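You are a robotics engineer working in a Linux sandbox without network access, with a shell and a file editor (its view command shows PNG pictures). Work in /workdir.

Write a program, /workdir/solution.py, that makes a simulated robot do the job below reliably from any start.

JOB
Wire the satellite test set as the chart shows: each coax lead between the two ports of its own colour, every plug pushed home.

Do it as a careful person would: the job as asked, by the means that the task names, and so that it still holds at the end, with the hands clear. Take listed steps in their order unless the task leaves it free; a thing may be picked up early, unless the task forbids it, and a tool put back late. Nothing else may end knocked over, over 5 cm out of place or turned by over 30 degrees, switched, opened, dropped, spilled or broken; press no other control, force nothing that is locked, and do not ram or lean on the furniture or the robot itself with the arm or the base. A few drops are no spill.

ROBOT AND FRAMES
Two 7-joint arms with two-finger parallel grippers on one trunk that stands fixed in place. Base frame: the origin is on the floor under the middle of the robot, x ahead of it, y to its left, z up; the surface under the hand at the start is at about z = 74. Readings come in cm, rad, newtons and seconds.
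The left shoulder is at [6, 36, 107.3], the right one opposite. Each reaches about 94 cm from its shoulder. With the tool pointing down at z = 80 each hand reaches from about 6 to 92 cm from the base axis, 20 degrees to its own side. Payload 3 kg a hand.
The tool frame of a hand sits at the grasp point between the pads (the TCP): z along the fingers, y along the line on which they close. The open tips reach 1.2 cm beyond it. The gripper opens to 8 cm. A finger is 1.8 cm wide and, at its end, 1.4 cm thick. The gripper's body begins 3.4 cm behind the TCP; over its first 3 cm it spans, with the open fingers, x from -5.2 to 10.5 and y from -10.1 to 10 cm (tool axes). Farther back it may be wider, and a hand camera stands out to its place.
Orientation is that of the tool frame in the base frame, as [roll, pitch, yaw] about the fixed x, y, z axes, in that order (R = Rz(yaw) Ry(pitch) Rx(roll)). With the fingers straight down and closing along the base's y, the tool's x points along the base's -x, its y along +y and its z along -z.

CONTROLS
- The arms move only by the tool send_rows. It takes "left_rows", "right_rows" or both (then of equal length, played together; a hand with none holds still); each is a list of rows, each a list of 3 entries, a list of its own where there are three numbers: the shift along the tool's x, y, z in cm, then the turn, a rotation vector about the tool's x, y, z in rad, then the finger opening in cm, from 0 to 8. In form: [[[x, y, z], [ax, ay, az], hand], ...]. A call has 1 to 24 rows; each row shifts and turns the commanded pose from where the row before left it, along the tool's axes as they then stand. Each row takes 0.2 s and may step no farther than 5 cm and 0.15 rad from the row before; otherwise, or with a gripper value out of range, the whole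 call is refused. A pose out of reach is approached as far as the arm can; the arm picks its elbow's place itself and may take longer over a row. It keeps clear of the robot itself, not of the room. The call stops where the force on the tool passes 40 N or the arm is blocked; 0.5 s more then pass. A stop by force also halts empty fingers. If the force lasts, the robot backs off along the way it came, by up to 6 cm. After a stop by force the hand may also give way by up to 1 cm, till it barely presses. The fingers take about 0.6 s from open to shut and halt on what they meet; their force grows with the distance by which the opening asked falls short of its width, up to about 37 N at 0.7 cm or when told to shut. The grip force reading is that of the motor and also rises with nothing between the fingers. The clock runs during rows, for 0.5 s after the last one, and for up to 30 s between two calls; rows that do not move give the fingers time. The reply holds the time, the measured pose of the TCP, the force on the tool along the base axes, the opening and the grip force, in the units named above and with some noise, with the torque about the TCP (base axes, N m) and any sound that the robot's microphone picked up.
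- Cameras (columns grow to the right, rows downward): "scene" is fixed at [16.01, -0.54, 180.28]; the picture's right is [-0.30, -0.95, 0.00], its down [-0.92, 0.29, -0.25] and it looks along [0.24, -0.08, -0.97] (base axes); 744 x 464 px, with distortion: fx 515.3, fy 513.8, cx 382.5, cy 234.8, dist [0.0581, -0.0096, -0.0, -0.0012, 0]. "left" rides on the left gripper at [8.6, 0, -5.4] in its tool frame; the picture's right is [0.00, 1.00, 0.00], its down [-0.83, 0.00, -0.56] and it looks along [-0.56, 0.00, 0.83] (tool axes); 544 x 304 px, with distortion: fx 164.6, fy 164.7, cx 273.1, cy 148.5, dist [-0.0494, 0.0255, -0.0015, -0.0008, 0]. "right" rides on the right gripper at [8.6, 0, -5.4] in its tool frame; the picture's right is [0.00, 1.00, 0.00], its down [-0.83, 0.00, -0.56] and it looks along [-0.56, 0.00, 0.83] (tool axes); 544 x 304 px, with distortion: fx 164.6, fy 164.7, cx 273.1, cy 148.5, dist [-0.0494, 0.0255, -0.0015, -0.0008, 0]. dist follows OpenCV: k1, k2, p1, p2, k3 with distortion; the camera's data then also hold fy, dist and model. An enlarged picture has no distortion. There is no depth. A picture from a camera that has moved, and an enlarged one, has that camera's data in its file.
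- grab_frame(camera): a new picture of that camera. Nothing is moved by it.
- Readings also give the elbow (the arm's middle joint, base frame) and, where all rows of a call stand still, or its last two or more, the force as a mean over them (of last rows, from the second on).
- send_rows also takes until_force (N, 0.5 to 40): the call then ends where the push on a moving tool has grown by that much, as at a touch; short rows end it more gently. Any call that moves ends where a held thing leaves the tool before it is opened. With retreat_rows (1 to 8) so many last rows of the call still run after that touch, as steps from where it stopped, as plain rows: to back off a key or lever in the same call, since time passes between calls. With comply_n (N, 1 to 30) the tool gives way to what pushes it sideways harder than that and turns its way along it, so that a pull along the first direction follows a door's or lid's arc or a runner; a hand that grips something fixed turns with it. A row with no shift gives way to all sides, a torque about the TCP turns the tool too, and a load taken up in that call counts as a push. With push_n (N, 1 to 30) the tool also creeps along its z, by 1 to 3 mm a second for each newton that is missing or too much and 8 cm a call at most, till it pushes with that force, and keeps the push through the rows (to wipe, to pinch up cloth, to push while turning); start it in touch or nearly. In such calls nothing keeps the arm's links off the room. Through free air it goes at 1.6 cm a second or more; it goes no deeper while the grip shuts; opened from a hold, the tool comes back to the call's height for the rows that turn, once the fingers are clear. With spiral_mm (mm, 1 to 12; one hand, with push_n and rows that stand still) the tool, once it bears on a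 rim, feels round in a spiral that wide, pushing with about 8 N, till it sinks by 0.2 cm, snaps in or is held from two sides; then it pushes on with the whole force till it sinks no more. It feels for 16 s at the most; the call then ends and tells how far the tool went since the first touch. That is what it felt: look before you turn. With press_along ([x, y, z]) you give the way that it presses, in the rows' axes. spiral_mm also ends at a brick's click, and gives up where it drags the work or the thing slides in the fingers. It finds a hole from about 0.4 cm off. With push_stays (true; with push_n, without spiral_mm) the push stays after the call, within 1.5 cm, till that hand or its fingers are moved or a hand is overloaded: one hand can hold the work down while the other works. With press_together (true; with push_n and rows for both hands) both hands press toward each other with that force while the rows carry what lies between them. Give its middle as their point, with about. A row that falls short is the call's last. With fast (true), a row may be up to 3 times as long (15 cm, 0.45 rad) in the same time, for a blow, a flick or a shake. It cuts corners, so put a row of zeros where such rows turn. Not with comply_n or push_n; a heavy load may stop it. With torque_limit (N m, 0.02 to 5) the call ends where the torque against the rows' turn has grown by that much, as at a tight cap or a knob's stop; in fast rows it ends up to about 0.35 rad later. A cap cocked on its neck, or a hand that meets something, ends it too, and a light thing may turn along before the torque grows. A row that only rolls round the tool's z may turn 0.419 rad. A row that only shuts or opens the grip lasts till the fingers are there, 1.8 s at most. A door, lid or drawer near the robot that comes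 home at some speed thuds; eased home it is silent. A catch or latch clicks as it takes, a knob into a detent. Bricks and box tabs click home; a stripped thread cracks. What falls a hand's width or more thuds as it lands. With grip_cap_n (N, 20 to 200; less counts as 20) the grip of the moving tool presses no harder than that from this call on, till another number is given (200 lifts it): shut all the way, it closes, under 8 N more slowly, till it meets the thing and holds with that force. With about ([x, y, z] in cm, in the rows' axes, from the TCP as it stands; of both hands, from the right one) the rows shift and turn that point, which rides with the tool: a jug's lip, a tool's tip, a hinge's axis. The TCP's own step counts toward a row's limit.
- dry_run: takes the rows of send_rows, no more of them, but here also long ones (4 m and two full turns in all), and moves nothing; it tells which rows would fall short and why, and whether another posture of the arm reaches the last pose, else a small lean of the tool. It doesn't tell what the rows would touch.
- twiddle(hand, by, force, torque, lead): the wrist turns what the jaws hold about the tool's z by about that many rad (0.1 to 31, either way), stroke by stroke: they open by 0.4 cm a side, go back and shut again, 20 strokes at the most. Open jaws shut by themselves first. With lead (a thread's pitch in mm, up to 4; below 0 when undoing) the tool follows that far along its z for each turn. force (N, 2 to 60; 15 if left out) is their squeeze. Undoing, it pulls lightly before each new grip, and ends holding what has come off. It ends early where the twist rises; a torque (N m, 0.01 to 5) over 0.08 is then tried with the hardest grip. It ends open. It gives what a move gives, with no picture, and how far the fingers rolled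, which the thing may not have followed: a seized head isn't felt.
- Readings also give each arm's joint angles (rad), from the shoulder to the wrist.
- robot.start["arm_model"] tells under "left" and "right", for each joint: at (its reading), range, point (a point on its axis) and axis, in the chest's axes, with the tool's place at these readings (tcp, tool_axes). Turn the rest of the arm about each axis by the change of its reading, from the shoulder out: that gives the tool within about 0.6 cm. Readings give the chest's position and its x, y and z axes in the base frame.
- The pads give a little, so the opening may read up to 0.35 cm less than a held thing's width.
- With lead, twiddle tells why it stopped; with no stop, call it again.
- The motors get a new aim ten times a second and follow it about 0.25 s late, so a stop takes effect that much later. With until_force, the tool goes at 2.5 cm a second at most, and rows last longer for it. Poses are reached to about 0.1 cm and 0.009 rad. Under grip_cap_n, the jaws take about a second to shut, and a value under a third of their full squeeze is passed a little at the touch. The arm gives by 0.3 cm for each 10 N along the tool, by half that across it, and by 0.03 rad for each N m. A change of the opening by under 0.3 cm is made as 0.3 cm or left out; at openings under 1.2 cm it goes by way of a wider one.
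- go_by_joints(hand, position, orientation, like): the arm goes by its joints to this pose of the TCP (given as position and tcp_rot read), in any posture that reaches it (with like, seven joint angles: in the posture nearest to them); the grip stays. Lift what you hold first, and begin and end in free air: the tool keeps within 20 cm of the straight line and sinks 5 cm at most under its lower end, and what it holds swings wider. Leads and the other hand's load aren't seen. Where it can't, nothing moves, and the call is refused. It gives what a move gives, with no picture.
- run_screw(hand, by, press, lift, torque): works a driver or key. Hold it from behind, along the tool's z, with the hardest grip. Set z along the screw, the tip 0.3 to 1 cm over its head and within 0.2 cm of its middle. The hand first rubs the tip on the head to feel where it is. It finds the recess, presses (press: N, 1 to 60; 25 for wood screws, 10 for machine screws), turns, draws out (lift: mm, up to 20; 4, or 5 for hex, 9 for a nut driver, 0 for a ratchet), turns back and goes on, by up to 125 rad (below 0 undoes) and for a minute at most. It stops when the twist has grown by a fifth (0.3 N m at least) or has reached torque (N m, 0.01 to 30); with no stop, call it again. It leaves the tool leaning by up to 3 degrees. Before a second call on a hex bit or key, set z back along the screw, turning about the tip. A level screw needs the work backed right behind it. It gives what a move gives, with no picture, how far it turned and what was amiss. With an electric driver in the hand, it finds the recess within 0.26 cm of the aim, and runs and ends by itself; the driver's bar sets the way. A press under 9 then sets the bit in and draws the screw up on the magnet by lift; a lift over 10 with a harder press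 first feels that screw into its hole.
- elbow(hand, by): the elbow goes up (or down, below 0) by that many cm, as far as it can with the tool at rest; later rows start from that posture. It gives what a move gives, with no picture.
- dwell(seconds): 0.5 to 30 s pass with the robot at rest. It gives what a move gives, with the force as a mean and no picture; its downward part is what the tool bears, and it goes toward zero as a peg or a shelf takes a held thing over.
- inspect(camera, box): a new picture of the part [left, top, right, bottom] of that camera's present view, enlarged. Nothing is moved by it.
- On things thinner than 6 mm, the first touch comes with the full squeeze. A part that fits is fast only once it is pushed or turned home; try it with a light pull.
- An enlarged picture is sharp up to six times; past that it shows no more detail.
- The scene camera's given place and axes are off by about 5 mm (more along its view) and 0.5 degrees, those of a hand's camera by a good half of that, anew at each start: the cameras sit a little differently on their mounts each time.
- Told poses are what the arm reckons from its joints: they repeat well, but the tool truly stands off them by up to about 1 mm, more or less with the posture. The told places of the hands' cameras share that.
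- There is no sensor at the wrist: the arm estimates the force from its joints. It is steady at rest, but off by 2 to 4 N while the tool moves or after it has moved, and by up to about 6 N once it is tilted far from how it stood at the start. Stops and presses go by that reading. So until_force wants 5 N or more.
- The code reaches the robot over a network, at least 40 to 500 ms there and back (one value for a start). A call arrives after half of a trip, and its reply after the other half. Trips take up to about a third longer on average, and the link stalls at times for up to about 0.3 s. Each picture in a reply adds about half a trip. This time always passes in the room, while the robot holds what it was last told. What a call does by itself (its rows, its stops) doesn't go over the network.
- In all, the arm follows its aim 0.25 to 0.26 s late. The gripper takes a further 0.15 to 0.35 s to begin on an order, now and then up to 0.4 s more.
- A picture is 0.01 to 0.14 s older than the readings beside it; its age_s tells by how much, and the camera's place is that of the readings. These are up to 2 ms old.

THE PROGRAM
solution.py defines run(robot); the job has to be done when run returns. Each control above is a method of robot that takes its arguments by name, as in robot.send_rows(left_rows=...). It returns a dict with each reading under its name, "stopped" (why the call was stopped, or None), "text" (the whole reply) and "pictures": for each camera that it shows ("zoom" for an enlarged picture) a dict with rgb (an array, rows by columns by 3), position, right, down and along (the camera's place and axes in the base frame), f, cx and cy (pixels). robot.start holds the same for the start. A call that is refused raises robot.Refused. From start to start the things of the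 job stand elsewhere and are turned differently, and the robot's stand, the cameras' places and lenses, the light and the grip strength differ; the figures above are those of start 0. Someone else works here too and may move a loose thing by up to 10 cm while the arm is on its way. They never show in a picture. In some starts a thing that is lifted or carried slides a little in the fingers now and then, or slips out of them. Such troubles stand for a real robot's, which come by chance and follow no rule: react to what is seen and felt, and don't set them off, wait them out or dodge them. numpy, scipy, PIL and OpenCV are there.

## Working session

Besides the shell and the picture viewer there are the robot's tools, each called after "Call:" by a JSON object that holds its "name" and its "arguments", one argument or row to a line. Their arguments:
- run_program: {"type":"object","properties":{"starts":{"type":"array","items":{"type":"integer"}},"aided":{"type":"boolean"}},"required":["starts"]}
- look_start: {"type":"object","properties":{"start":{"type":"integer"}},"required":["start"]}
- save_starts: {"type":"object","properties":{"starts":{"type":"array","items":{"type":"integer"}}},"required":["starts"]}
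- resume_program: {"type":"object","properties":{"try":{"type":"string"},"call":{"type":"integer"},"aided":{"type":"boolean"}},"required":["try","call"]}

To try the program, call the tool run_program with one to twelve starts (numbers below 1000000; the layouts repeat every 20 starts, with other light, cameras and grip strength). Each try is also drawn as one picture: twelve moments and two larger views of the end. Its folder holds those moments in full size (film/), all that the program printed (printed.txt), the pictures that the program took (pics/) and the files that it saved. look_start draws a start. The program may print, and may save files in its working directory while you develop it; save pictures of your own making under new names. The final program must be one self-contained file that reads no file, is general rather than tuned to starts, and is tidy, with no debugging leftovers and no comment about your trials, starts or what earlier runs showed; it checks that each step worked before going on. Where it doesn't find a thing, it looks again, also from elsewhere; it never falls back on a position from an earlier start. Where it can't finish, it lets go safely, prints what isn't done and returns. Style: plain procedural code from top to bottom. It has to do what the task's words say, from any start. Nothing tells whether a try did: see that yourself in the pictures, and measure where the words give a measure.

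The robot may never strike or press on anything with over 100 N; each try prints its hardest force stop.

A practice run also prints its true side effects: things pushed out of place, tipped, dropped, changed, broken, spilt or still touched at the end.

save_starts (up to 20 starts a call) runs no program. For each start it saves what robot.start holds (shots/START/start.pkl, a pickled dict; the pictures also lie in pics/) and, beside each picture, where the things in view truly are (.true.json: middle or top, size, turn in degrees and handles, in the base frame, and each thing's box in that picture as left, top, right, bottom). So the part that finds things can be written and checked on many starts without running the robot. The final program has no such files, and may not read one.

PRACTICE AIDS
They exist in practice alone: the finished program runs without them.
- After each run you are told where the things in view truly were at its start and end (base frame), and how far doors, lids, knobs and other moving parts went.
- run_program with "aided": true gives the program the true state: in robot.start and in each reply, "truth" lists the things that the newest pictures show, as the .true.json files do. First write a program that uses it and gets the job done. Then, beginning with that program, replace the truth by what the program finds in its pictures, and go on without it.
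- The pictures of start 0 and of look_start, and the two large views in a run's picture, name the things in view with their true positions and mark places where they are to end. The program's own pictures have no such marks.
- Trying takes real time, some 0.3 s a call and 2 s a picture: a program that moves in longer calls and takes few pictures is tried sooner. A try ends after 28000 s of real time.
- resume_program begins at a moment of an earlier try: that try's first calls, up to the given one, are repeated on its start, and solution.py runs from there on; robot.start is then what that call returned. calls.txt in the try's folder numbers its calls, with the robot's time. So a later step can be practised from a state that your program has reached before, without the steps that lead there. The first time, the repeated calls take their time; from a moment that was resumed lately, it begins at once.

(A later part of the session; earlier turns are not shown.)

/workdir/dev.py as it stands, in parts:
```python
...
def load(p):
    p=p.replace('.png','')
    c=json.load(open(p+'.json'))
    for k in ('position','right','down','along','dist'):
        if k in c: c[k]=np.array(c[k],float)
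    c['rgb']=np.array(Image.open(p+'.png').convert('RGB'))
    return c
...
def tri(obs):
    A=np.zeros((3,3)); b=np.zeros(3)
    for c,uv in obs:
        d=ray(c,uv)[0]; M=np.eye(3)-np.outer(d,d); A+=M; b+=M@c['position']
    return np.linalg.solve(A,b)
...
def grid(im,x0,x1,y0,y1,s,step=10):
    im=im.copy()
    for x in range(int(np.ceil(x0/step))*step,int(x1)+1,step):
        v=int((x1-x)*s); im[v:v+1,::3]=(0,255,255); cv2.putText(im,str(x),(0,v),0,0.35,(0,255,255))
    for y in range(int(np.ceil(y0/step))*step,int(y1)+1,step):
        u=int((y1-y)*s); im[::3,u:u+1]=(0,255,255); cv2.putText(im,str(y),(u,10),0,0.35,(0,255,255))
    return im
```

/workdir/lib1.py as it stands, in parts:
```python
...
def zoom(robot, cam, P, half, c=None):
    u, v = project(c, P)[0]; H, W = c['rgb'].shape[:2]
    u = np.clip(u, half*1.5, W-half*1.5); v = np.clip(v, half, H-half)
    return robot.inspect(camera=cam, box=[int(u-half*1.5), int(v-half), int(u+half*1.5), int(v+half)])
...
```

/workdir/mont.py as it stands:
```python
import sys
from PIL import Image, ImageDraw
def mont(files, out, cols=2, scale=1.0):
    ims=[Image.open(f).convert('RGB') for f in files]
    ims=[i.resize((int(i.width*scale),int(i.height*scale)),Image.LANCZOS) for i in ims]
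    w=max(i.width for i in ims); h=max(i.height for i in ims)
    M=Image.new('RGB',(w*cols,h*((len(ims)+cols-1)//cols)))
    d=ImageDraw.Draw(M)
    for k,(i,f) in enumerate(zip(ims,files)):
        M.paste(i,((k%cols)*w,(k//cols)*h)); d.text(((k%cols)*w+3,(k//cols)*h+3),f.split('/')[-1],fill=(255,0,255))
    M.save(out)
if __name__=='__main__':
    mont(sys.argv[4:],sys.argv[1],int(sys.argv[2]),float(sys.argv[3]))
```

Call:
{"name": "run_program", "arguments": {
  "starts": [0]
}}

```text
start 0: the program ran to its end; ended at 34 s after 31 calls; force stops 0; side effects: none; picture: runs/011_start0/film.png
truly, at the start (base frame, cm): black coax lead middle [65.3, 26.2, 74.3]; black coax plug middle [59.9, 16.4, 74.7], turned -17.0 degrees; black coax plug middle [64.5, 15.1, 74.7], turned -17.0 degrees; green coax lead middle [43.4, 28.6, 74.3]; green coax plug middle [40.0, 18.0, 74.7], turned -5.0 degrees; green coax plug middle [44.8, 17.6, 74.7], turned -5.0 degrees; red coax lead middle [54.0, 27.5, 74.3]; red coax plug middle [50.6, 16.8, 74.7], turned -5.0 degrees; red coax plug middle [55.4, 16.4, 74.7], turned -5.0 degrees; yellow coax lead middle [69.0, -45.4, 74.3]; yellow coax plug middle [62.6, -36.2, 74.7], turned 22.0 degrees; yellow coax plug middle [67.1, -34.4, 74.7], turned 22.0 degrees; white coax lead middle [45.0, -49.2, 74.3]; white coax plug middle [44.4, -38.0, 74.7], turned -9.0 degrees; white coax plug middle [49.1, -38.8, 74.7], turned -9.0 degrees; wiring chart middle [78.2, -3.4, 87.3], turned -87.0 degrees
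truly, at the end (base frame, cm): black coax lead middle [65.3, 26.2, 74.3]; black coax plug middle [60.2, 16.4, 74.7], turned -14.0 degrees; green coax lead middle [43.4, 28.6, 74.3]; green coax plug middle [40.0, 18.0, 74.7], turned -5.0 degrees; red coax plug middle [55.4, 16.4, 74.7], turned -5.0 degrees; yellow coax lead middle [69.0, -45.4, 74.3]; yellow coax plug middle [62.6, -36.2, 74.7], turned 22.0 degrees; yellow coax plug middle [67.1, -34.4, 74.7], turned 22.0 degrees; white coax lead middle [45.0, -49.2, 74.3]; white coax plug middle [44.4, -38.0, 74.7], turned -9.0 degrees; white coax plug middle [49.1, -38.8, 74.7], turned -9.0 degrees; wiring chart middle [78.2, -3.4, 87.3], turned -87.0 degrees
left go [55.44 17.16 83.53] err [-0.03  0.01 -0.02] 0.007 dq [ 0.01  0.   -0.01  0.    0.01  0.   -0.  ] q [-0.05  0.44  0.21  2.23  1.18  0.86  0.64] w 7.99 None dt 2.6 2.8
left at [55.52 17.19 78.53] err [ 0.05  0.04 -0.02] 0.006 F [-0.2, -0.6, 1.8] w 4.0 None q [-0.037, 0.572, 0.206, 2.176, 1.22, 0.822, 0.557]
left at [55.45 17.07 76.16] err [-0.02 -0.08  0.11] 0.004 F [1.6, -1.7, 2.0] w 4.0 None q [-0.037, 0.635, 0.208, 2.147, 1.239, 0.803, 0.517]
left at [59.48 17.2  78.47] err [ 0.01  0.05 -0.08] 0.008 F [1.3, -0.5, 2.1] w 4.0 None q [-0.028, 0.641, 0.187, 2.051, 1.168, 0.845, 0.621]
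left at [51.42 17.17 78.6 ] err [-0.05  0.02  0.05] 0.008 F [-0.3, -1.1, 2.2] w 4.0 None q [-0.052, 0.508, 0.234, 2.302, 1.299, 0.799, 0.478]
left at [55.58 17.13 89.55] err [ 0.11 -0.02  0.  ] 0.005 F [0.7, -0.7, 1.9] w 4.0 None q [-0.051, 0.298, 0.208, 2.262, 1.122, 0.93, 0.759]
left go [52.76  1.99 94.27] err [ 0.01 -0.05  0.07] 0.006 dq [ 0.01 -0.01 -0.01 -0.    0.01 -0.   -0.  ] q [-0.52  0.44  1.05  2.48 -0.23 -0.15 -0.43] w 4.0 None dt 3.1 4.7
left at [52.67  2.04 90.17] err [-0.08  0.   -0.03] 0.009 F [0.8, -0.6, 2.4] w 4.0 None q [-0.358, 0.515, 0.88, 2.468, -0.22, -0.232, -0.482]
left at [52.8   2.08 87.11] err [ 0.05  0.04 -0.09] 0.005 F [1.3, -0.6, 1.7] w 4.0 None q [-0.232, 0.567, 0.752, 2.449, -0.194, -0.304, -0.518]
left at [52.73  2.01 84.77] err [-0.02 -0.03  0.07] 0.006 F [1.3, -1.6, 0.3] w 4.0 None q [-0.182, 0.634, 0.696, 2.429, -0.192, -0.353, -0.545]
left at [55.18 -2.17 87.24] err [ 0.01 -0.01  0.04] 0.004 F [1.4, -0.2, 1.8] w 4.0 None q [-0.077, 0.611, 0.675, 2.306, -0.131, -0.248, -0.515]
```

```bash
cd /workdir; ls runs/011_start0/pics/*zoom.png | xargs -n1 basename | tr '\n' ' '; f=(runs/011_start0/pics/*zoom.png); python mont.py v/m.png 2 1.0 ${f[0]} ${f[2]} ${f[3]} ${f[5]} ${f[7]} ${f[9]}
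```

```text
003_zoom.png 007_zoom.png 010_zoom.png 014_zoom.png 017_zoom.png 022_zoom.png 026_zoom.png 029_zoom.png 033_zoom.png 036_zoom.png 
```

View /workdir/v/m.png

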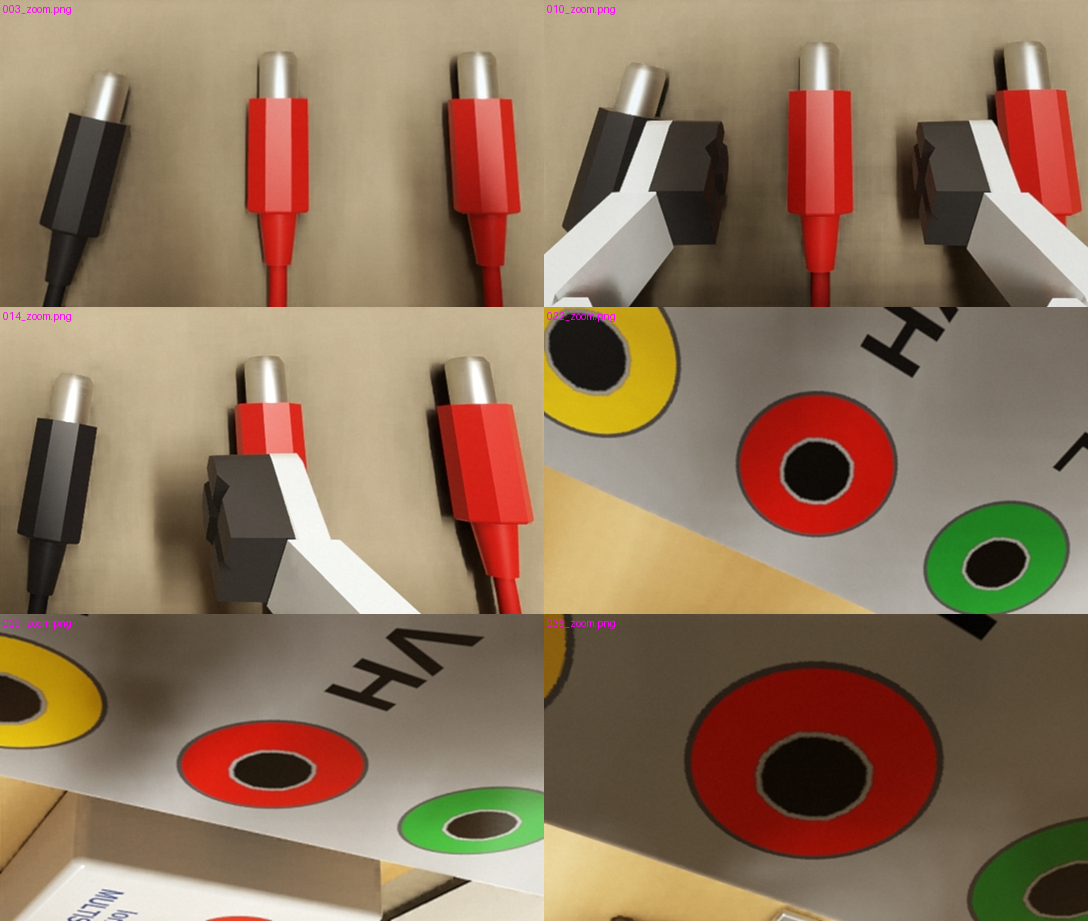

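```bash
cd /workdir; cat > t3.py <<'E'
from dev import *
import glob, time
from scipy.optimize import minimize
def project(shot, points):
    d = points - shot['position']
    depth = np.maximum(d @ shot['along'], 0.5)
    x, y = d @ shot['right'] / depth, d @ shot['down'] / depth
    return np.stack([shot['cx'] + shot['f'] * x, shot['cy'] + shot.get('fy', shot['f']) * y], -1)
def sample(im, uv):
    uv = uv.astype(np.float32)
    return cv2.remap(im, uv[..., 0], uv[..., 1], cv2.INTER_LINEAR, borderMode=cv2.BORDER_REPLICATE)
F=sorted(glob.glob('runs/011_start0/pics/*zoom.png'))
C=[load(f) for f in F]
# ring: centre from triangulation, radial profile
def ringscore(x,c,r,sig):
    t=np.linspace(0,2*np.pi,90,endpoint=False); n=np.stack([np.cos(t),np.sin(t),0*t],-1)
    uv=project(c,x+r*n); d=project(c,x+(r+.01)*n)-uv; d/=np.linalg.norm(d,axis=-1,keepdims=True)
    g=c.setdefault(('g',sig),cv2.GaussianBlur(c['rgb'].astype(np.float32).max(2),(0,0),sig))
    e=sample(g,(uv+sig*d)[None])-sample(g,(uv-sig*d)[None])
    return np.mean(e/(np.abs(e)+40))
for r0 in (1.25,0.5):
    x=np.array([53.17,1.3,80.2,r0]) if r0>1 else np.r_[x[:3],r0]
    if r0>1:
        cen=[(816-544,464-307),None,(272,764-614),None,(814-544,760-614)]
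        x[:3]=tri([(C[5],cen[0]),(C[7],cen[2]),(C[9],cen[4])])
    for sig in (4,2,1):
        x=minimize(lambda x:-sum(ringscore(x[:3],c,x[3],sig) for c in C[5:]),x,method='Nelder-Mead',options=dict(initial_simplex=x+np.vstack([np.zeros(4),np.eye(4)*0.01*sig]),xatol=1e-4,fatol=1e-6)).x
        print(sig,x.round(3).tolist())
    for c in C[5:]:
        y=minimize(lambda y:-ringscore(y,c,x[3],1),x[:3],method='Nelder-Mead',options=dict(initial_simplex=x[:3]+np.vstack([np.zeros(3),np.eye(3)*0.01]),xatol=1e-4,fatol=1e-6))
        print('   single',(y.x-x[:3]).round(3).tolist(),round(y.fun,2))
# plug rectified, several views
out=[]
for c in (C[0],C[1],C[2],C[3],C[4]):
    print(c['position'],c['f'])
E
python t3.py; python - <<'E'
from PIL import Image
im=Image.open('/workdir/runs/011_start0/pics/010_zoom.png').crop((220,30,330,300)).resize((440,1080),Image.BICUBIC).rotate(90,expand=True); im.save('/workdir/v/a.png')
E
```

```text
4 [53.234, 1.124, 80.081, 1.331]
2 [53.21, 1.162, 80.106, 1.282]
1 [53.205, 1.172, 80.111, 1.267]
   single [0.043, -0.06, -0.056] -0.5
   single [0.024, -0.038, -0.029] -0.5
   single [-0.003, 0.027, 0.003] -0.42
   single [-0.032, 0.051, 0.031] -0.22
   single [-0.013, -0.012, -0.021] -0.4
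4 [53.195, 1.182, 80.157, 0.523]
2 [53.193, 1.185, 80.16, 0.517]
1 [53.194, 1.187, 80.161, 0.516]
   single [0.018, -0.016, 0.007] -0.65
   single [0.006, -0.003, -0.0] -0.67
   single [0.007, 0.013, -0.012] -0.63
   single [0.002, -0.003, 0.005] -0.47
   single [-0.023, 0.008, 0.003] -0.46
[55.31 15.77 93.6 ] 772.0
[55.31 15.72 88.58] 586.0
[55.23 15.63 86.13] 491.2
[59.25 15.79 88.5 ] 583.4
[51.27 15.81 88.64] 583.4
```

View /workdir/v/a.png

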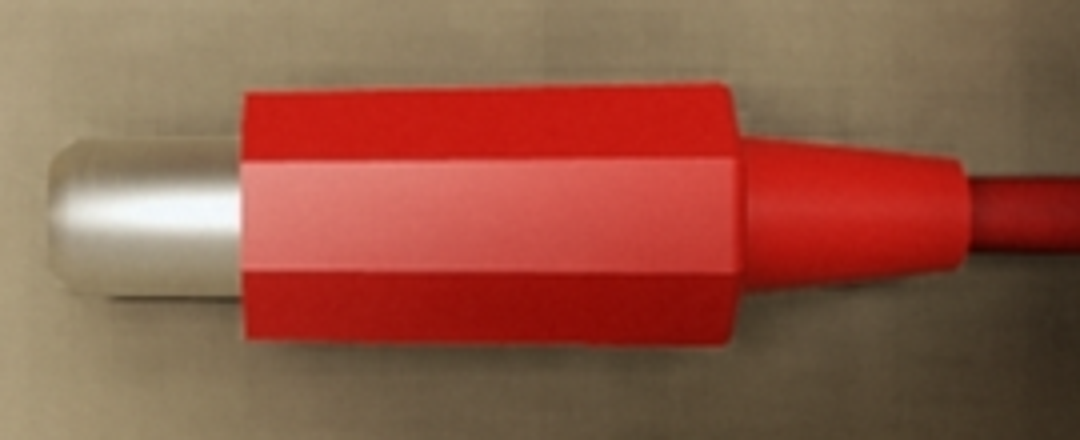

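```bash
cd /workdir; cat > t4.py <<'E'
exec(open('t3.py').read().split('# ring')[0])
up=np.array([0,0,1.])
def feats(d):
    w,L,rb0,rb1,Lb,rbar,Lt=d
    k=w*np.tan(np.pi/8); P=[];N=[]
    for sg in (1,-1):
        for s in np.linspace(-0.1,-L+0.2,10):
            P.append([s,sg*w,k]);N.append([0,1,0]); P.append([s,sg*k,w]);N.append([0,1,0])
        for t in np.linspace(0.2,0.9,6):
            r=rb0+(rb1-rb0)*t; P.append([-L-Lb*t,sg*r,0]);N.append([0,1,0])
        for s in np.linspace(0.1,0.9,5): P.append([s,sg*rbar,0]);N.append([0,1,0])
        for t in (0.1,0.4,0.7,0.9):
            P.append([0,sg*k*t,w]);N.append([1,0,0]); P.append([0,sg*(k+(w-k)*t),w-(w-k)*t]);N.append([1,0,0])
            P.append([-L,sg*k*t,w-0.06]);N.append([1,0,0])
        for t in (0.5,0.7): P.append([-L,sg*(k+(w-k)*t)*.91,(w-(w-k)*t)*.91]);N.append([1,0,0])
        for a in (0.2,0.5,0.8):
            P.append([-L-Lb,sg*rb1*np.sin(a),rb1*np.cos(a)]);N.append([1,0,0])
            P.append([Lt,sg*0.33*np.sin(a),0.33*np.cos(a)]);N.append([1,0,0])
    return np.array(P),np.array(N,float)
def sc(x,sig,cs,show=False):
    a=np.array([np.cos(x[3]),np.sin(x[3]),0]); B=np.array([a,np.cross(up,a),up])
    P,N=feats(x[4:]); P=x[:3]+P@B; N=N@B; s=0; ims=[]
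    for c in cs:
        uv=project(c,P); d=project(c,P+.01*N)-uv; d/=np.linalg.norm(d,axis=-1,keepdims=True)
        g=c.setdefault(('g',sig),cv2.GaussianBlur(c['rgb'].astype(np.float32),(0,0),sig)) if ('g',sig) not in c else c[('g',sig)]
        e=np.linalg.norm(sample(g,(uv+sig*d)[None])-sample(g,(uv-sig*d)[None]),axis=-1)
        s+=np.mean(e/(e+40))
        if show:
            im=cv2.resize(c['rgb'],None,fx=3,fy=3,interpolation=cv2.INTER_CUBIC)
            for p in uv: cv2.circle(im,tuple(((p+.5)*3-.5).round().astype(int)),2,(0,255,255),-1)
            u=int(uv[:,0].mean()*3); ims.append(np.rot90(im[60:900,u-130:u+130]))
    if show: Image.fromarray(np.vstack(ims)).save('v/a.png')
    return s
sh=tri([(C[0],(279,99)),(C[2],(820-544,91))]); print(sh)
x=np.r_[sh-[0,0,0.69],np.radians(265),0.693,2.4,0.45,0.3,1.1,0.46,1.2]
for sig in (2,1,1,1):
    x=minimize(lambda x:-sc(x,sig,C[:3]+[C[4]]),x,method='Nelder-Mead',options=dict(initial_simplex=x+np.vstack([np.zeros(11),np.eye(11)*0.015]),xatol=1e-4,fatol=1e-6,maxfev=6000,adaptive=True)).x
    print(x.round(3).tolist(),sc(x,sig,C[:3]))
sc(x,1,[C[0],C[2]],True)
E
python t4.py
```

```text
[55.22 15.36 80.27]
[55.143, 15.345, 79.563, 4.673, 0.649, 2.415, 0.433, 0.326, 1.143, 0.475, 1.24] 0.76124555
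[55.134, 15.345, 79.54, 4.663, 0.648, 2.406, 0.418, 0.329, 1.168, 0.472, 1.276] 0.5693433
[55.134, 15.345, 79.54, 4.663, 0.648, 2.406, 0.418, 0.329, 1.169, 0.472, 1.276] 0.56937695
[55.134, 15.345, 79.54, 4.663, 0.648, 2.406, 0.418, 0.329, 1.169, 0.472, 1.277] 0.5693931
```

View /workdir/v/a.png

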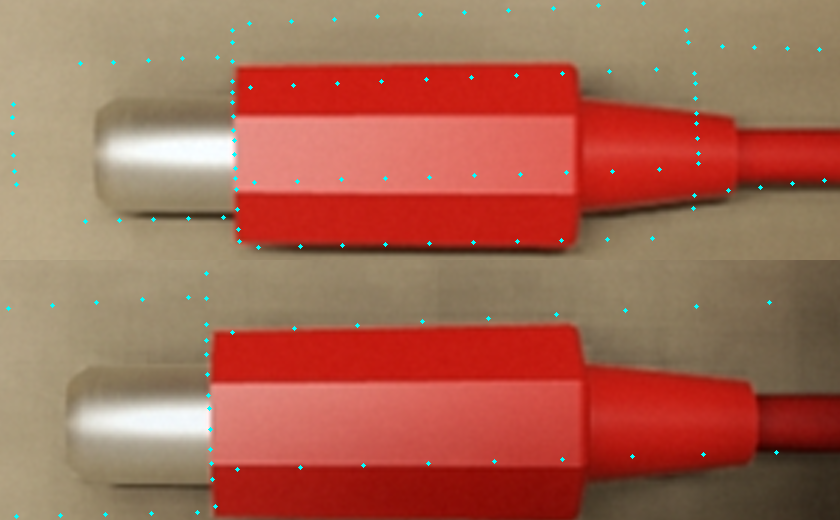

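```bash
cd /workdir; sed -i 's/^sh=tri.*/sh=hit(C[0],(279,99),2,75.39)[0]; print(sh)/; s/sc(x,sig,C\[:3\]+\[C\[4\]\])/sc(x,sig,C[:5])/' t4.py; python t4.py
```

```text
[55.2  15.22 75.39]
[55.21, 15.134, 74.503, 4.624, 0.706, 2.451, 0.439, 0.288, 1.161, 0.429, 0.984] 1.685194
[55.217, 15.131, 74.507, 4.627, 0.7, 2.453, 0.43, 0.297, 1.152, 0.449, 0.994] 1.4906888
[55.217, 15.131, 74.507, 4.627, 0.7, 2.453, 0.431, 0.297, 1.152, 0.449, 0.999] 1.4909425
[55.217, 15.131, 74.507, 4.627, 0.7, 2.453, 0.431, 0.297, 1.156, 0.449, 0.999] 1.4909279
```

View /workdir/v/a.png

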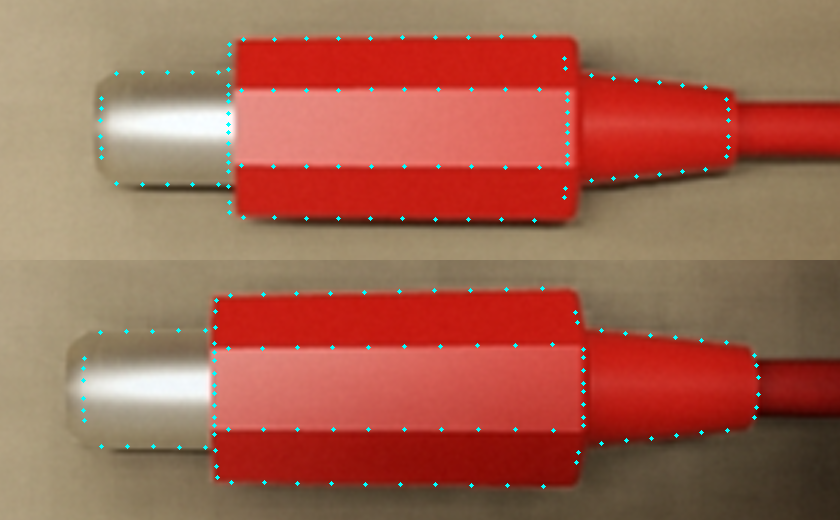

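```bash
cd /workdir; cat > t5.py <<'E'
from dev import *
from lib0 import project
ims=[]
for s,cam,cen,yaw in ((0,'scene',[78.2,-3.4],-87),(19,'scene',[81.1,-5.5],-96),(19,'left',[81.1,-5.5],-96),(0,'right',[78.2,-3.4],-87)):
    c=load(f'shots/{s}/pics/000_{cam}')
    a=np.radians(yaw+90); ex=np.array([np.cos(a),np.sin(a),0]); ey=np.array([-np.sin(a),np.cos(a),0])
    foot=np.r_[cen,74]-9.65*ex; sl=np.sin(np.radians(28))*ex+np.cos(np.radians(28))*np.array([0,0,1])
    V,U=np.meshgrid(np.arange(33,-3,-1/10),np.arange(25,-25,-1/10),indexing='ij')
    P=foot+V[...,None]*sl+U[...,None]*ey
    uv=project(c,P.reshape(-1,3)).reshape(V.shape+(2,)).astype(np.float32)
    im=cv2.remap(c['rgb'],uv[...,0],uv[...,1],1)
    ims.append(grid(im,-3,33,-25,25,10,5))
Image.fromarray(np.vstack([np.hstack(ims[:2]),np.hstack(ims[2:])])).save('v/a.png')
E
python t5.py
```

```text
(no output)
```

View /workdir/v/a.png

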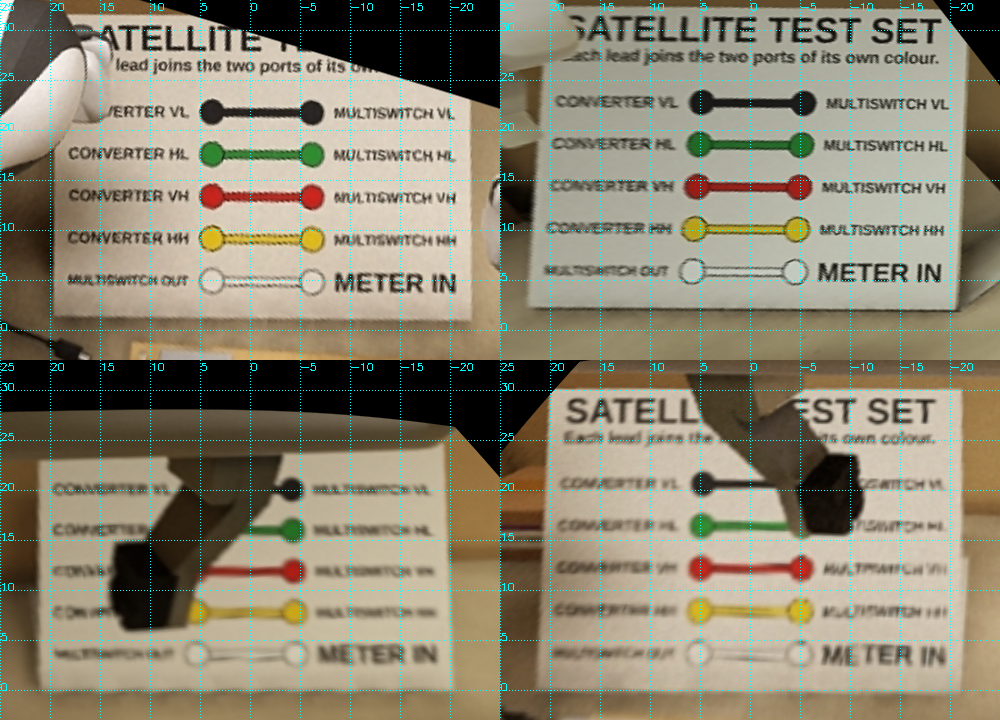

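```bash
mkdir -p /workdir/src; cd /workdir; cat > src/a_head.py <<'E'
"""Wires the satellite test set: each coax lead between the two ports of its own colour.

One hand picks a plug off the table and lifts it till the lead hangs free, the other hand takes the
hanging plug, and then each hand measures its plug and its port and pushes the plug home.
Lengths are in cm; angles are in degrees where they are written as numbers.
"""
import cv2
import numpy as np
from scipy.optimize import linear_sum_assignment
from scipy.spatial.transform import Rotation

HANDS = ('left', 'right')
OTHER = {'left': 'right', 'right': 'left'}
UP = np.array([0.0, 0.0, 1.0])
TABLE = 74.0

# The test set in the board's own frame: boxes as (lower corner, upper corner), and the ports of each device.
BOARD_BOXES = [((-13.3, -18.8, 70), (13.3, 18.8, 75.2)), ((-4.6, 9.0, 70), (10.7, 15.6, 80.2)),
               ((-10.9, 9.3, 70), (-4.6, 15.3, 81.3)), ((1.9, -15.3, 70), (10.9, 0.5, 77.7)),
               ((-10.9, -13.7, 70), (-4.0, 0.7, 78.1))]
CONVERTER_PORTS = [(x, 11.25, 80.2) for x in (-2.33, 1.27, 4.87, 8.47)]
SWITCH_PORTS = [(7.8, y, 77.7) for y in (-2.15, -5.75, -9.35, -12.95)]
METER_PORT, OUT_PORT = (-8.0, -1.55, 78.1), (3.8, -12.95, 77.7)
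PORTS = np.array(CONVERTER_PORTS + SWITCH_PORTS + [METER_PORT, OUT_PORT])
RING_RADIUS, HOLE_RADIUS = 1.26, 0.516
WALL_FROM_BOARD = 59.0

# The chart in its own frame, from the middle of its foot: its lean, and how far up its face each colour is drawn.
CHART_LEAN = 28.0
CHART_ROWS = {'yellow': 7.9, 'red': 12.1, 'green': 16.3, 'black': 20.5}

# A plug, measured from its shoulder (where the metal barrel leaves the body) toward its tip.
BARREL, BODY, BOOT = 1.1, 2.43, 1.14
FLAT = 0.693

state = {}


def unit(v):
    return v / np.linalg.norm(v, axis=-1, keepdims=True)


def dot(a, b):
    return (a * b).sum(-1)


def heading(azimuth):
    a = np.radians(azimuth)
    return np.stack([np.cos(a), np.sin(a), np.zeros_like(a)], -1)


def azimuth_of(v):
    return np.degrees(np.arctan2(v[1], v[0]))


def placed(points, place):
    """Base-frame places of points of a thing that stands at (x, y, yaw); place may be a batch."""
    place = np.asarray(place, float)[..., None, :]
    c, s = np.cos(np.radians(place[..., 2])), np.sin(np.radians(place[..., 2]))
    x, y, z = np.moveaxis(np.asarray(points, float), -1, 0)
    return np.stack([place[..., 0] + c * x - s * y, place[..., 1] + s * x + c * y, z + 0 * c], -1)


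def grid(*axes):
    return np.stack(np.meshgrid(*axes, indexing='ij'), -1).reshape(-1, len(axes))


def maximise(score, start, spread, rounds=10, count=150):
    """Cross-entropy search for the best-scoring parameters near start; returns them and their score."""
    rng = np.random.default_rng(0)
    best, spread = np.array(start, float), np.array(spread, float)
    mean, shape, best_score = best, np.eye(len(best)), -np.inf
    for _ in range(rounds):
        steps = rng.standard_normal((count, len(best))) @ shape.T
        tries = np.vstack([mean + steps * spread, best])
        scores = score(tries)
        best, best_score = tries[scores.argmax()], scores.max()
        elite = steps[np.argsort(-scores[:-1])[:count // 7]]
        mean = mean + elite.mean(0) * spread
        shape = np.linalg.cholesky(0.8 * elite.T @ elite / len(elite) + 0.2 * shape @ shape.T)
    return best, best_score


E
cat > src/b_vision.py <<'E'
# ---------------------------------------------------------------- reading pictures

def project(shot, points):
    d = points - shot['position']
    depth = np.maximum(d @ shot['along'], 0.5)
    x, y = d @ shot['right'] / depth, d @ shot['down'] / depth
    if shot.get('dist') is not None:
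        k1, k2, p1, p2, k3 = shot['dist']
        r2 = np.minimum(x * x + y * y, 5.0)
        gain = 1 + r2 * (k1 + r2 * (k2 + r2 * k3))
        x, y = x * gain + 2 * p1 * x * y + p2 * (r2 + 2 * x * x), y * gain + 2 * p2 * x * y + p1 * (r2 + 2 * y * y)
    return np.stack([shot['cx'] + shot['f'] * x, shot['cy'] + shot.get('fy', shot['f']) * y], -1)


def sample(image, pixels):
    """Values of the image at an (n, m, 2) array of pixels."""
    pixels = pixels.astype(np.float32)
    return np.concatenate([cv2.remap(image, pixels[i:i + 30000], None, cv2.INTER_LINEAR, borderMode=cv2.BORDER_REPLICATE)
                           for i in range(0, len(pixels), 30000)])


def layer(shot, name, blur):
    """The picture as log colours ('all'), or as one value that is about 1 higher on a thing of that colour."""
    if (name, blur) not in shot:
        logs = np.log(cv2.GaussianBlur(shot['rgb'].astype(np.float32), (0, 0), blur) + 14)
        r, g, b = cv2.split(logs)
        high, low = np.maximum(np.maximum(r, g), b), np.minimum(np.minimum(r, g), b)
        shot[name, blur] = {'all': logs, 'dark': -high / 0.6,
                            'red': (r - np.maximum(g, b)) / 0.6,
                            'green': (g - np.maximum(r, b)) / 0.35,
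                            'yellow': (np.minimum(r, g) - b - 0.7 * np.abs(r - g)) / 0.5,
                            'black': (-high - 0.9 * (high - low)) / 0.7,
                            'white': low / 0.3}[name]
    return shot[name, blur]


def pixels_per_cm(shot, point):
    return shot['f'] / max((point - shot['position']) @ shot['along'], 1.0)


def step_across(shot, name, points, outward, blur):
    """Inner minus outer value of a layer across model edges, given as points with outward directions."""
    at = project(shot, points)
    gap = 1.2 * blur * unit(project(shot, points + 0.02 * outward) - at + 1e-9)
    image = layer(shot, name, blur)
    return sample(image, at - gap) - sample(image, at + gap)


def ring_points(radius, count):
    return radius * heading(np.arange(count) * 360 / count)


def disc_contrast(shot, name, centres, inner, outer):
    """How far a layer is higher at the inner offsets around each of the centres than at the outer ones."""
    image = layer(shot, name, 0.7)
    flat = centres.reshape(-1, 1, 3)
    inside = sample(image, project(shot, flat + inner)).mean(1, keepdims=True)
    return np.clip(inside - sample(image, project(shot, flat + outer)), -1, 1).mean(1).reshape(centres.shape[:-1])


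def locate_board(shots):
    """The board's (x, y, yaw) and its score, from the dark holes of its ten ports."""
    xs, ys = np.arange(20, 90, 0.25), np.arange(-50, 60, 0.25)
    maps = {}
    for z in set(PORTS[:, 2]):
        spots = grid(xs, ys, [z]).reshape(len(xs), len(ys), 3)
        holes = sum(disc_contrast(shot, 'dark', spots, np.zeros((1, 3)), ring_points(0.85, 6)) for shot in shots)
        maps[z] = cv2.GaussianBlur(holes / len(shots), (0, 0), 1.0)

    def score(places):
        at = (placed(PORTS, places)[..., 1::-1] - [ys[0], xs[0]]) / 0.25
        return sum(sample(maps[z], at[:, PORTS[:, 2] == z]).sum(1) for z in maps) / len(PORTS)

    places = grid(np.arange(36, 72, 0.4), np.arange(-30, 36, 0.4), np.arange(-20, 21, 2.0))
    return maximise(score, places[score(places).argmax()], [0.2, 0.2, 1.0])


def pair_ports(shots, board):
    """For each colour, the port that the left hand serves and the one that the right hand serves."""
    ports = placed(PORTS, board)
    colours = list(CHART_ROWS)
    match = np.array([sum(disc_contrast(shot, colour, ports, ring_points(0.88, 8), ring_points(1.6, 8)) for shot in shots)
                      for colour in colours])
    converter = linear_sum_assignment(match[:, :4], maximize=True)[1]
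    switch = linear_sum_assignment(match[:, 4:8], maximize=True)[1]
    pairs = {colours[i]: {'left': ports[converter[i]], 'right': ports[4 + switch[i]]} for i in np.argsort(switch)}
    pairs['white'] = {'left': ports[8], 'right': ports[9]}
    return pairs


def locate_chart(shots, board):
    """The (x, y, yaw) of the chart's foot and its score, from the coloured discs drawn on it."""
    slope = np.array([np.sin(np.radians(CHART_LEAN)), 0, np.cos(np.radians(CHART_LEAN))])
    around = np.array([(0, 0), (-2, 0), (2, 0), (0, 2.1)])

    def score(places):
        total = 0
        for colour, height in CHART_ROWS.items():
            marks = [TABLE * UP + (height + up) * slope + [0, side * (5.05 + out), 0] for side in (-1, 1) for up, out in around]
            points = placed(marks, places)
            for shot in shots:
                values = sample(layer(shot, colour, 1.5), project(shot, points)).reshape(-1, 2, 4)
                total = total + np.clip(values[..., :1] - values[..., 1:], -1, 1).mean((1, 2))
        return total / len(CHART_ROWS) / len(shots)

    places = grid(board[0] + np.arange(12, 36, 1.0), board[1] + np.arange(-26, 27, 1.0), np.arange(-30, 31, 6.0))
    return maximise(score, places[score(places).argmax()], [0.6, 0.6, 3.0])


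def locate_port(shot, guess):
    """The middle of the port near guess, from the edges of its hole and of its ring, and the score of the fit."""
    rays = ring_points(1.0, 36)
    view = unit(guess - shot['position'])
    across = unit(np.cross(view, UP))
    axes = np.array([across, np.cross(view, across), view])

    def score(shifts, blur):
        centres = (guess + shifts @ axes)[:, None]
        hole = step_across(shot, 'dark', centres + HOLE_RADIUS * rays, rays, blur)
        ring = step_across(shot, 'dark', centres + RING_RADIUS * rays - 0.05 * UP, rays, blur)
        return 0.6 * (hole / (abs(hole) + 0.5)).mean(1) + 0.4 * (ring / (abs(ring) + 0.5)).mean(1)

    shifts = grid(np.arange(-1, 1.01, 0.05), np.arange(-1, 1.01, 0.05), [-0.5, 0, 0.5])
    best = shifts[score(shifts, 3.0).argmax()]
    for blur, spread in ((2.0, [0.03, 0.03, 0.3]), (1.0, [0.01, 0.01, 0.1])):
        best, quality = maximise(lambda s: score(s, blur), best, spread)
    return guess + best @ axes, quality


def plug_edges(faceted):
    """Edge points of a plug as rows of: along its axis, sideways, toward the viewer, the outward direction
    along and sideways, and whether the lead's colour lies on the inner side alone."""
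    corner = FLAT * np.tan(np.pi / 8)
    side = (FLAT, corner) if faceted else (0.72, 0.05)
    rows = [(-s, *side, 0, 1, 1) for s in np.linspace(0.15, BODY - 0.25, 7)]
    rows += [(-BODY - BOOT * t, 0.43 - 0.135 * t, 0, 0, 1, 1) for t in (0.2, 0.45, 0.7, 0.9)]
    rows += [(s, 0.445, 0, 0, 1, 0) for s in (0.2, 0.5, 0.8)]
    rows += [(0, y, min(FLAT, FLAT + corner - y), 1, 0, 1) for y in (0.1, 0.25, 0.45, 0.6)]
    rows += [(-BODY, y, min(0.63, 0.89 - y), -1, 0, y > 0.4) for y in (0.15, 0.5, 0.58)]
    rows += [(-BODY - BOOT, 0.295 * np.sin(a), 0.295 * np.cos(a), -1, 0, 0) for a in (0.3, 0.9)]
    if faceted:
        rows += [(-s, corner, FLAT, 0, 1, 0) for s in np.linspace(0.15, BODY - 0.25, 6)]
    else:
        rows += [(-BODY - BOOT - s, 0.2, 0, 0, 1, 1) for s in (0.3, 0.7, 1.1, 1.5)]
    rows = np.array(rows, float)
    return np.vstack([rows, rows * [1, -1, 1, 1, -1, 1]])


def plug_score(shot, colour, shoulders, axes, blur, rough, flats=None):
    """How well the picture shows a plug at each of the poses. A rough score looks at the coloured outline alone.
    flats is the direction that two faces of the body are known to face."""
    edges = plug_edges(flats is not None)
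    coloured = edges[:, 5] > 0
    if rough:
        edges, coloured = edges[coloured], coloured[coloured]
    side = unit(np.cross(axes, shoulders - shot['position'])) if flats is None else unit(flats - axes * (axes @ flats)[:, None])
    near = np.cross(axes, side)
    near *= np.sign(dot(near, shot['position'] - shoulders))[:, None]
    basis = np.stack([axes, side, near], 1)
    points, outward = shoulders[:, None] + edges[:, :3] @ basis, edges[:, 3:5] @ basis[:, :2]
    tint = step_across(shot, colour, points[:, coloured], outward[:, coloured], blur)
    tint = (tint / (abs(tint) + 0.4)).mean(1)
    if rough:
        return tint
    edge = np.linalg.norm(step_across(shot, 'all', points, outward, blur), axis=-1)
    return 0.65 * (edge / (edge + 0.25)).mean(1) + 0.35 * tint


def refine_plug(shots, colour, shoulder, axis, normal, spread, flats=None):
    """Fits a plug's pose to the pictures; returns its shoulder, its axis (toward the tip) and the score.
    spread tells how far it may lie off: along, sideways, along normal, and turned sideways and toward normal."""
    side = unit(np.cross(normal, axis))
    basis = np.array([axis, side, np.cross(axis, side)])
    spread = np.array(spread, float) * [1, 1, 1, np.pi / 180, np.pi / 180]

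    def poses(x):
        axes = unit(axis + x[:, 3:] @ basis[1:])
        return shoulder + x[:, :3] @ basis + 1.5 * (axes - axis), axes

    def score(x, blur_cm):
        blurs = [max(0.7, round(blur_cm * pixels_per_cm(shot, shoulder), 1)) for shot in shots]
        fit = sum(plug_score(shot, colour, *poses(x), blur, False, flats) for shot, blur in zip(shots, blurs))
        return fit / len(shots) - 0.001 * ((x / np.maximum(spread, 1e-9)) ** 2).sum(1)

    best = np.zeros(5)
    for blur_cm, share in ((0.1, 1.0), (0.04, 0.4), (0.02, 0.15)):
        best, quality = maximise(lambda x: score(x, blur_cm), best, share * spread)
    shoulders, axes = poses(best[None])
    return shoulders[0], axes[0], quality


def spot_plugs(shot, colour, middles, axes, count):
    """The few best rough matches, as (shoulder, axis), among plugs whose body has one of these middles and axes."""
    blur = max(0.7, round(0.13 * pixels_per_cm(shot, middles.mean(0)), 1))
    view = unit(middles.mean(0) - shot['position'])
    across = unit(np.cross(view, shot['down']))
    circle = ring_points(1.0, 6)[:, :2] @ np.array([across, np.cross(view, across)])
    stands_out = disc_contrast(shot, colour, middles, 0.35 * circle, 1.6 * circle)
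    middles = middles[np.argsort(-stands_out)[:20000 // len(axes)]]
    middles, axes = np.repeat(middles, len(axes), 0), np.tile(axes, (len(middles), 1))
    scores = plug_score(shot, colour, middles + BODY / 2 * axes, axes, blur, True)
    found = []
    for _ in range(count):
        i = scores.argmax()
        found.append((middles[i] + BODY / 2 * axes[i], axes[i]))
        scores[np.linalg.norm(np.cross(middles - middles[i], view), axis=1) < 1.2] = -1
    return found


def lying_plugs(shot, colour, centre, reach, height=TABLE, count=4):
    """Plugs lying flat at this height within reach (x, y) of centre, best first, as (shoulder, axis, score)."""
    steps = [np.arange(c - r, c + r, 0.25) for c, r in zip(centre, reach)]
    spots = spot_plugs(shot, colour, grid(*steps, [height + FLAT]), heading(np.arange(0, 360, 12.0)), count)
    fits = [refine_plug([shot], colour, shoulder, axis, UP, [0.2, 0.12, 0, 6, 0]) for shoulder, axis in spots]
    return sorted(fits, key=lambda fit: -fit[2])


E
cat > tv.py <<'E'
import glob, json, time, re, sys
from dev import load, Image
exec(open('src/a_head.py').read()+open('src/b_vision.py').read())
np.set_printoptions(precision=2, suppress=True, linewidth=200)
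def truth(s):
    T={}
    for f in glob.glob(f'shots/{s%20}/pics/*.true.json'):
        for t in json.load(open(f))['things']: T[(t['name'],tuple(t['centre']))]=t
    return list(T.values())
E
cat > t6.py <<'E'
exec(open('tv.py').read())
for s in (1,2,3,4,5,7,9,10,12,14,17,18):
    sh=[load(f'runs/010_start{s}/pics/{n}') for n in ('002_left','004_right')]
    t=time.time(); b,q=locate_board(sh); t1=time.time()-t
    P=pair_ports(sh,b); c,qc=locate_chart(sh,b); t2=time.time()-t
    T=truth(s); ch=[t for t in T if 'chart' in t['name']]
    e=(c[:2]+9.65*heading(c[2])[:2]-ch[0]['centre'][:2],c[2]-90-ch[0]['yaw']) if ch else None
    print(s,b,round(q,2),''.join(k[0] for k in P),''.join(k[0] for k in sorted(list(P)[:4],key=lambda k:P[k]['left'][0])),c,round(qc,2),e,round(t1,1),round(t2,1))
    out=''
    for col in P:
        h=0 if col in('red','green','black') else 1
        t=time.time()
        F=lying_plugs(sh[h],col,b[:2]+[0,(1-2*h)*32],(26,16))
        tp=np.array([t['centre'] for t in T if t['name']==col+' coax plug'])
        out+=' '+col[0]+':'+','.join(f"{np.linalg.norm(tp-(p-1.235*a),axis=1).min():.1f}{'' if a[1]*(1-2*h)<0 else '!'}/{q:.2f}" for p,a,q in F[:3])
    print('  ',out,round(time.time()-t,1))
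E
python t6.py
```

```text
1 [51.79  9.75  0.03] 0.41 rbygw yrgb [74.94 -1.03 -0.1 ] 0.52 None 3.0 3.3
    r:0.6/0.63,0.6/0.63,0.5/0.58 b:0.7/0.66,0.6/0.66,0.7!/0.51 y:0.2/0.51,0.3/0.50,0.4/0.47 g:0.6/0.61,0.6/0.61,0.6/0.57 w:0.1/0.56,0.1/0.53,0.2/0.49 1.2
2 [46.76  9.74 -0.27] 0.56 rbygw yrgb [66.05  7.24  0.6 ] 0.52 (array([1.  , 0.54]), np.float64(6.600738772983291)) 2.1 2.4
    r:0.1/0.61,0.1/0.61,0.1/0.57 b:0.1/0.64,0.1/0.63,0.2/0.61 y:0.5/0.53,0.5/0.53,0.4/0.50 g:0.2/0.61,0.1/0.60,0.2/0.56 w:0.3/0.62,0.3/0.60,0.4/0.59 0.9
3 [57.   -0.56  0.08] 0.56 rbygw yrgb [ 80.16 -12.44  -1.7 ] 0.37 None 2.5 2.9
    r:0.2/0.64,0.3/0.63,0.1/0.59 b:0.3/0.72,0.3/0.70,0.2/0.68 y:0.6/0.49,0.6/0.49,0.7/0.44 g:0.4/0.66,0.5/0.63,0.4/0.62 w:0.4/0.56,0.5/0.54,0.6/0.51 0.9
4 [ 56.64 -10.15   0.29] 0.5 rbygw yrgb [ 76.98 -21.65  -2.95] 0.62 (array([ 1.02, -0.35]), np.float64(8.050141377885737)) 2.1 2.4
    r:0.5/0.64,0.4/0.64,0.4/0.60 b:0.5/0.66,0.5/0.65,0.4/0.62 y:0.9/0.45,0.7/0.45,2.1!/0.41 g:0.6/0.59,0.5/0.59,0.6/0.55 w:22.9!/0.63,0.8/0.50,0.9/0.48 0.8
5 [56.75  4.76 -0.09] 0.4 rbygw yrgb [77.75  9.87  5.26] 0.43 (array([-0.04,  0.75]), np.float64(10.256799080751009)) 1.9 2.1
    r:0.7/0.63,0.6/0.62,0.2!/0.48 b:0.6/0.67,0.6/0.66,0.6!/0.52 y:0.4/0.49,0.1/0.48,0.1/0.46 g:0.6/0.63,0.5/0.61,0.7/0.60 w:0.1/0.58,0.1/0.56,1.1/0.48 1.8
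7 [51.75 -5.19  0.09] 0.56 rbygw yrgb [ 70.43  -4.93 -11.78] 0.58 (array([ 0.28, -0.5 ]), np.float64(-5.775929339933441)) 1.3 1.5
    r:0.1/0.60,0.1/0.59,0.1/0.55 b:0.1/0.65,0.2/0.65,0.1/0.61 y:0.5/0.52,0.3/0.51,0.6/0.47 g:0.1/0.58,0.1/0.57,0.0/0.53 w:32.1!/0.51,0.3/0.51,0.3/0.50 1.0
9 [46.79  9.77 -0.23] 0.51 rbygw yrgb [ 69.32   9.33 -15.7 ] 0.5 (array([ 0.31, -0.49]), np.float64(-7.69766811083251)) 1.2 1.4
    r:0.3/0.61,0.4/0.61,0.2/0.57 b:0.5/0.65,0.4/0.64,0.5/0.58 y:0.3/0.50,0.2/0.49,0.4/0.46 g:0.4/0.60,0.4/0.59,0.4/0.54 w:0.1/0.56,0.1/0.52,0.0/0.52 0.8
10 [46.7  -0.5   0.01] 0.41 rbygw yrgb [65.63 -8.48 -7.04] 0.7 (array([-0.59, -0.46]), np.float64(1.9554561264100414)) 2.0 2.2
    r:0.9/0.64,0.8/0.63,0.8/0.60 b:0.9/0.65,1.0/0.63,0.8/0.61 y:0.3/0.51,0.3/0.51,1.2!/0.42 g:0.8/0.61,0.8/0.61,0.9/0.59 w:0.2/0.51,0.1/0.51,13.2/0.37 2.3
12 [51.75  5.21 -0.21] 0.54 rbygw yrgb [71.49  6.19  2.14] 0.49 (array([-0.67,  0.55]), np.float64(1.1364868482964852)) 1.0 1.3
    r:0.3/0.60,0.2/0.56,0.1/0.52 b:0.6/0.62,0.6/0.61,0.6!/0.47 y:0.4/0.48,0.4/0.47,0.4/0.44 g:0.4/0.58,0.3/0.57,0.3/0.53 w:0.3/0.54,0.2/0.50,0.9!/0.41 1.7
14 [47.02  0.14 -0.31] 0.59 rbygw yrgb [ 68.21   5.71 -11.36] 0.41 (array([ 0.07, -0.19]), np.float64(-0.36103861776557267)) 1.2 1.5
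    r:0.5/0.63,0.3/0.61,0.4/0.59 b:0.2/0.64,0.4/0.64,0.4/0.61 y:0.1/0.48,0.1/0.44,0.4!/0.38 g:0.6/0.60,0.5/0.58,0.5/0.55 w:0.1/0.51,0.1/0.49,0.0/0.45 0.9
17 [46.51 -0.23 -0.25] 0.64 rbygw yrgb [ 70.29 -10.05  -5.08] 0.69 (array([ 0.2, -0.5]), np.float64(-8.079239824384743)) 2.0 2.2
    r:0.5/0.62,0.6/0.62,0.5/0.59 b:0.6/0.63,0.7/0.63,0.7/0.60 y:0.7/0.52,0.6/0.50,0.7/0.47 g:0.5/0.62,0.6/0.60,0.5/0.55 w:0.7/0.55,0.7/0.55,0.7/0.51 1.6
18 [56.77  9.99 -0.31] 0.53 rbygw yrgb [80.07  2.1   5.71] 0.49 (array([ 1.17, -0.24]), np.float64(-2.2931415351270346)) 1.2 1.5
    r:0.3/0.64,0.3/0.62,0.3/0.60 b:0.4/0.65,0.4/0.65,0.5/0.61 y:0.5/0.50,0.5/0.48,0.3/0.45 g:0.3/0.62,0.2/0.61,0.3/0.59 w:0.3/0.59,0.3/0.56,1.3/0.49 1.7
```

```bash
cd /workdir; python - <<'E'
s=open('src/b_vision.py').read()
old=s[s.index("    places = grid(board[0] + np.arange(12, 36"):s.index("def locate_port")]
new='''    rim = [TABLE * UP + [0, y, 0] for y in np.linspace(-20, 20, 21)]
    rim += [TABLE * UP + up * slope + [0, y, 0] for y in (-21, 21) for up in np.linspace(1, 15, 6)]
    outward = np.array([-slope] * 21 + [[0, -1, 0]] * 6 + [[0, 1, 0]] * 6)

    def score_with_rim(places):
        steps = [step_across(shot, 'white', placed(rim, places), outward, 2.0) for shot in shots]
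        return score(places) + np.clip(steps, -0.5, 0.5).mean((0, 2))

    places = grid(board[0] + np.arange(12, 36, 1.0), board[1] + np.arange(-26, 27, 1.0), np.arange(-30, 31, 6.0))
    places = places[score(places).argmax()] + grid(np.arange(-1.5, 1.6, 0.3), np.arange(-1, 1.1, 0.5), np.arange(-16, 17, 1.0))
    return maximise(score_with_rim, places[score_with_rim(places).argmax()], [0.2, 0.3, 1.0], 5)


'''
s=s.replace(old,new)
s=s.replace("from the coloured discs drawn on it.","from the coloured discs drawn on it and from its rim.")
open('src/b_vision.py','w').write(s)
E
sed -i 's/^    for col in P:/    for col in []:/; s/^    print(.  .,out.*//' t6.py; python t6.py | cut -c1-150
```

```text
1 [51.79  9.75  0.03] 0.41 rbygw yrgb [74.75 -1.32  2.83] 0.87 None 2.2 2.5
2 [46.76  9.74 -0.27] 0.56 rbygw yrgb [65.11  7.06 -5.34] 0.91 (array([ 0.02, -0.64]), np.float64(0.6561646553271601)) 2.3 2.6
3 [57.   -0.56  0.08] 0.56 rbygw yrgb [ 80.84 -11.69  -7.98] 0.72 None 2.0 2.3
4 [ 56.64 -10.15   0.29] 0.5 rbygw yrgb [ 76.28 -20.3  -11.07] 0.99 (array([ 0.15, -0.35]), np.float64(-0.074832810550987)) 2.0 2.4
5 [56.75  4.76 -0.09] 0.4 rbygw yrgb [77.71 10.8  -4.45] 0.75 (array([-0.07,  0.05]), np.float64(0.5515947554143708)) 1.9 2.4
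7 [51.75 -5.19  0.09] 0.56 rbygw yrgb [70.18 -6.1  -4.7 ] 0.95 (array([ 0.2, -0.5]), np.float64(1.2950041202489473)) 2.1 2.5
9 [46.79  9.77 -0.23] 0.51 rbygw yrgb [68.38  8.51 -8.43] 0.88 (array([-0.37, -0.11]), np.float64(-0.4338040008566111)) 1.9 2.2
10 [46.7  -0.5   0.01] 0.41 rbygw yrgb [65.6  -8.13 -8.59] 1.05 (array([-0.66, -0.37]), np.float64(0.4143960691424695)) 2.5 2.8
12 [51.75  5.21 -0.21] 0.54 rbygw yrgb [71.56  6.19  0.92] 0.89 (array([-0.59,  0.35]), np.float64(-0.08220732326665825)) 1.3 1.6
14 [47.02  0.14 -0.31] 0.59 rbygw yrgb [67.99  5.53 -9.88] 0.84 (array([-0.11, -0.13]), np.float64(1.1215162045338758)) 2.3 2.6
17 [46.51 -0.23 -0.25] 0.64 rbygw yrgb [ 69.5  -11.51   3.51] 1.04 (array([-0.57, -0.52]), np.float64(0.5095728518401188)) 1.3 1.6
18 [56.77  9.99 -0.31] 0.53 rbygw yrgb [78.98  1.88  7.86] 0.74 (array([ 0.04, -0.11]), np.float64(-0.13919966127993177)) 3.0 3.4
```

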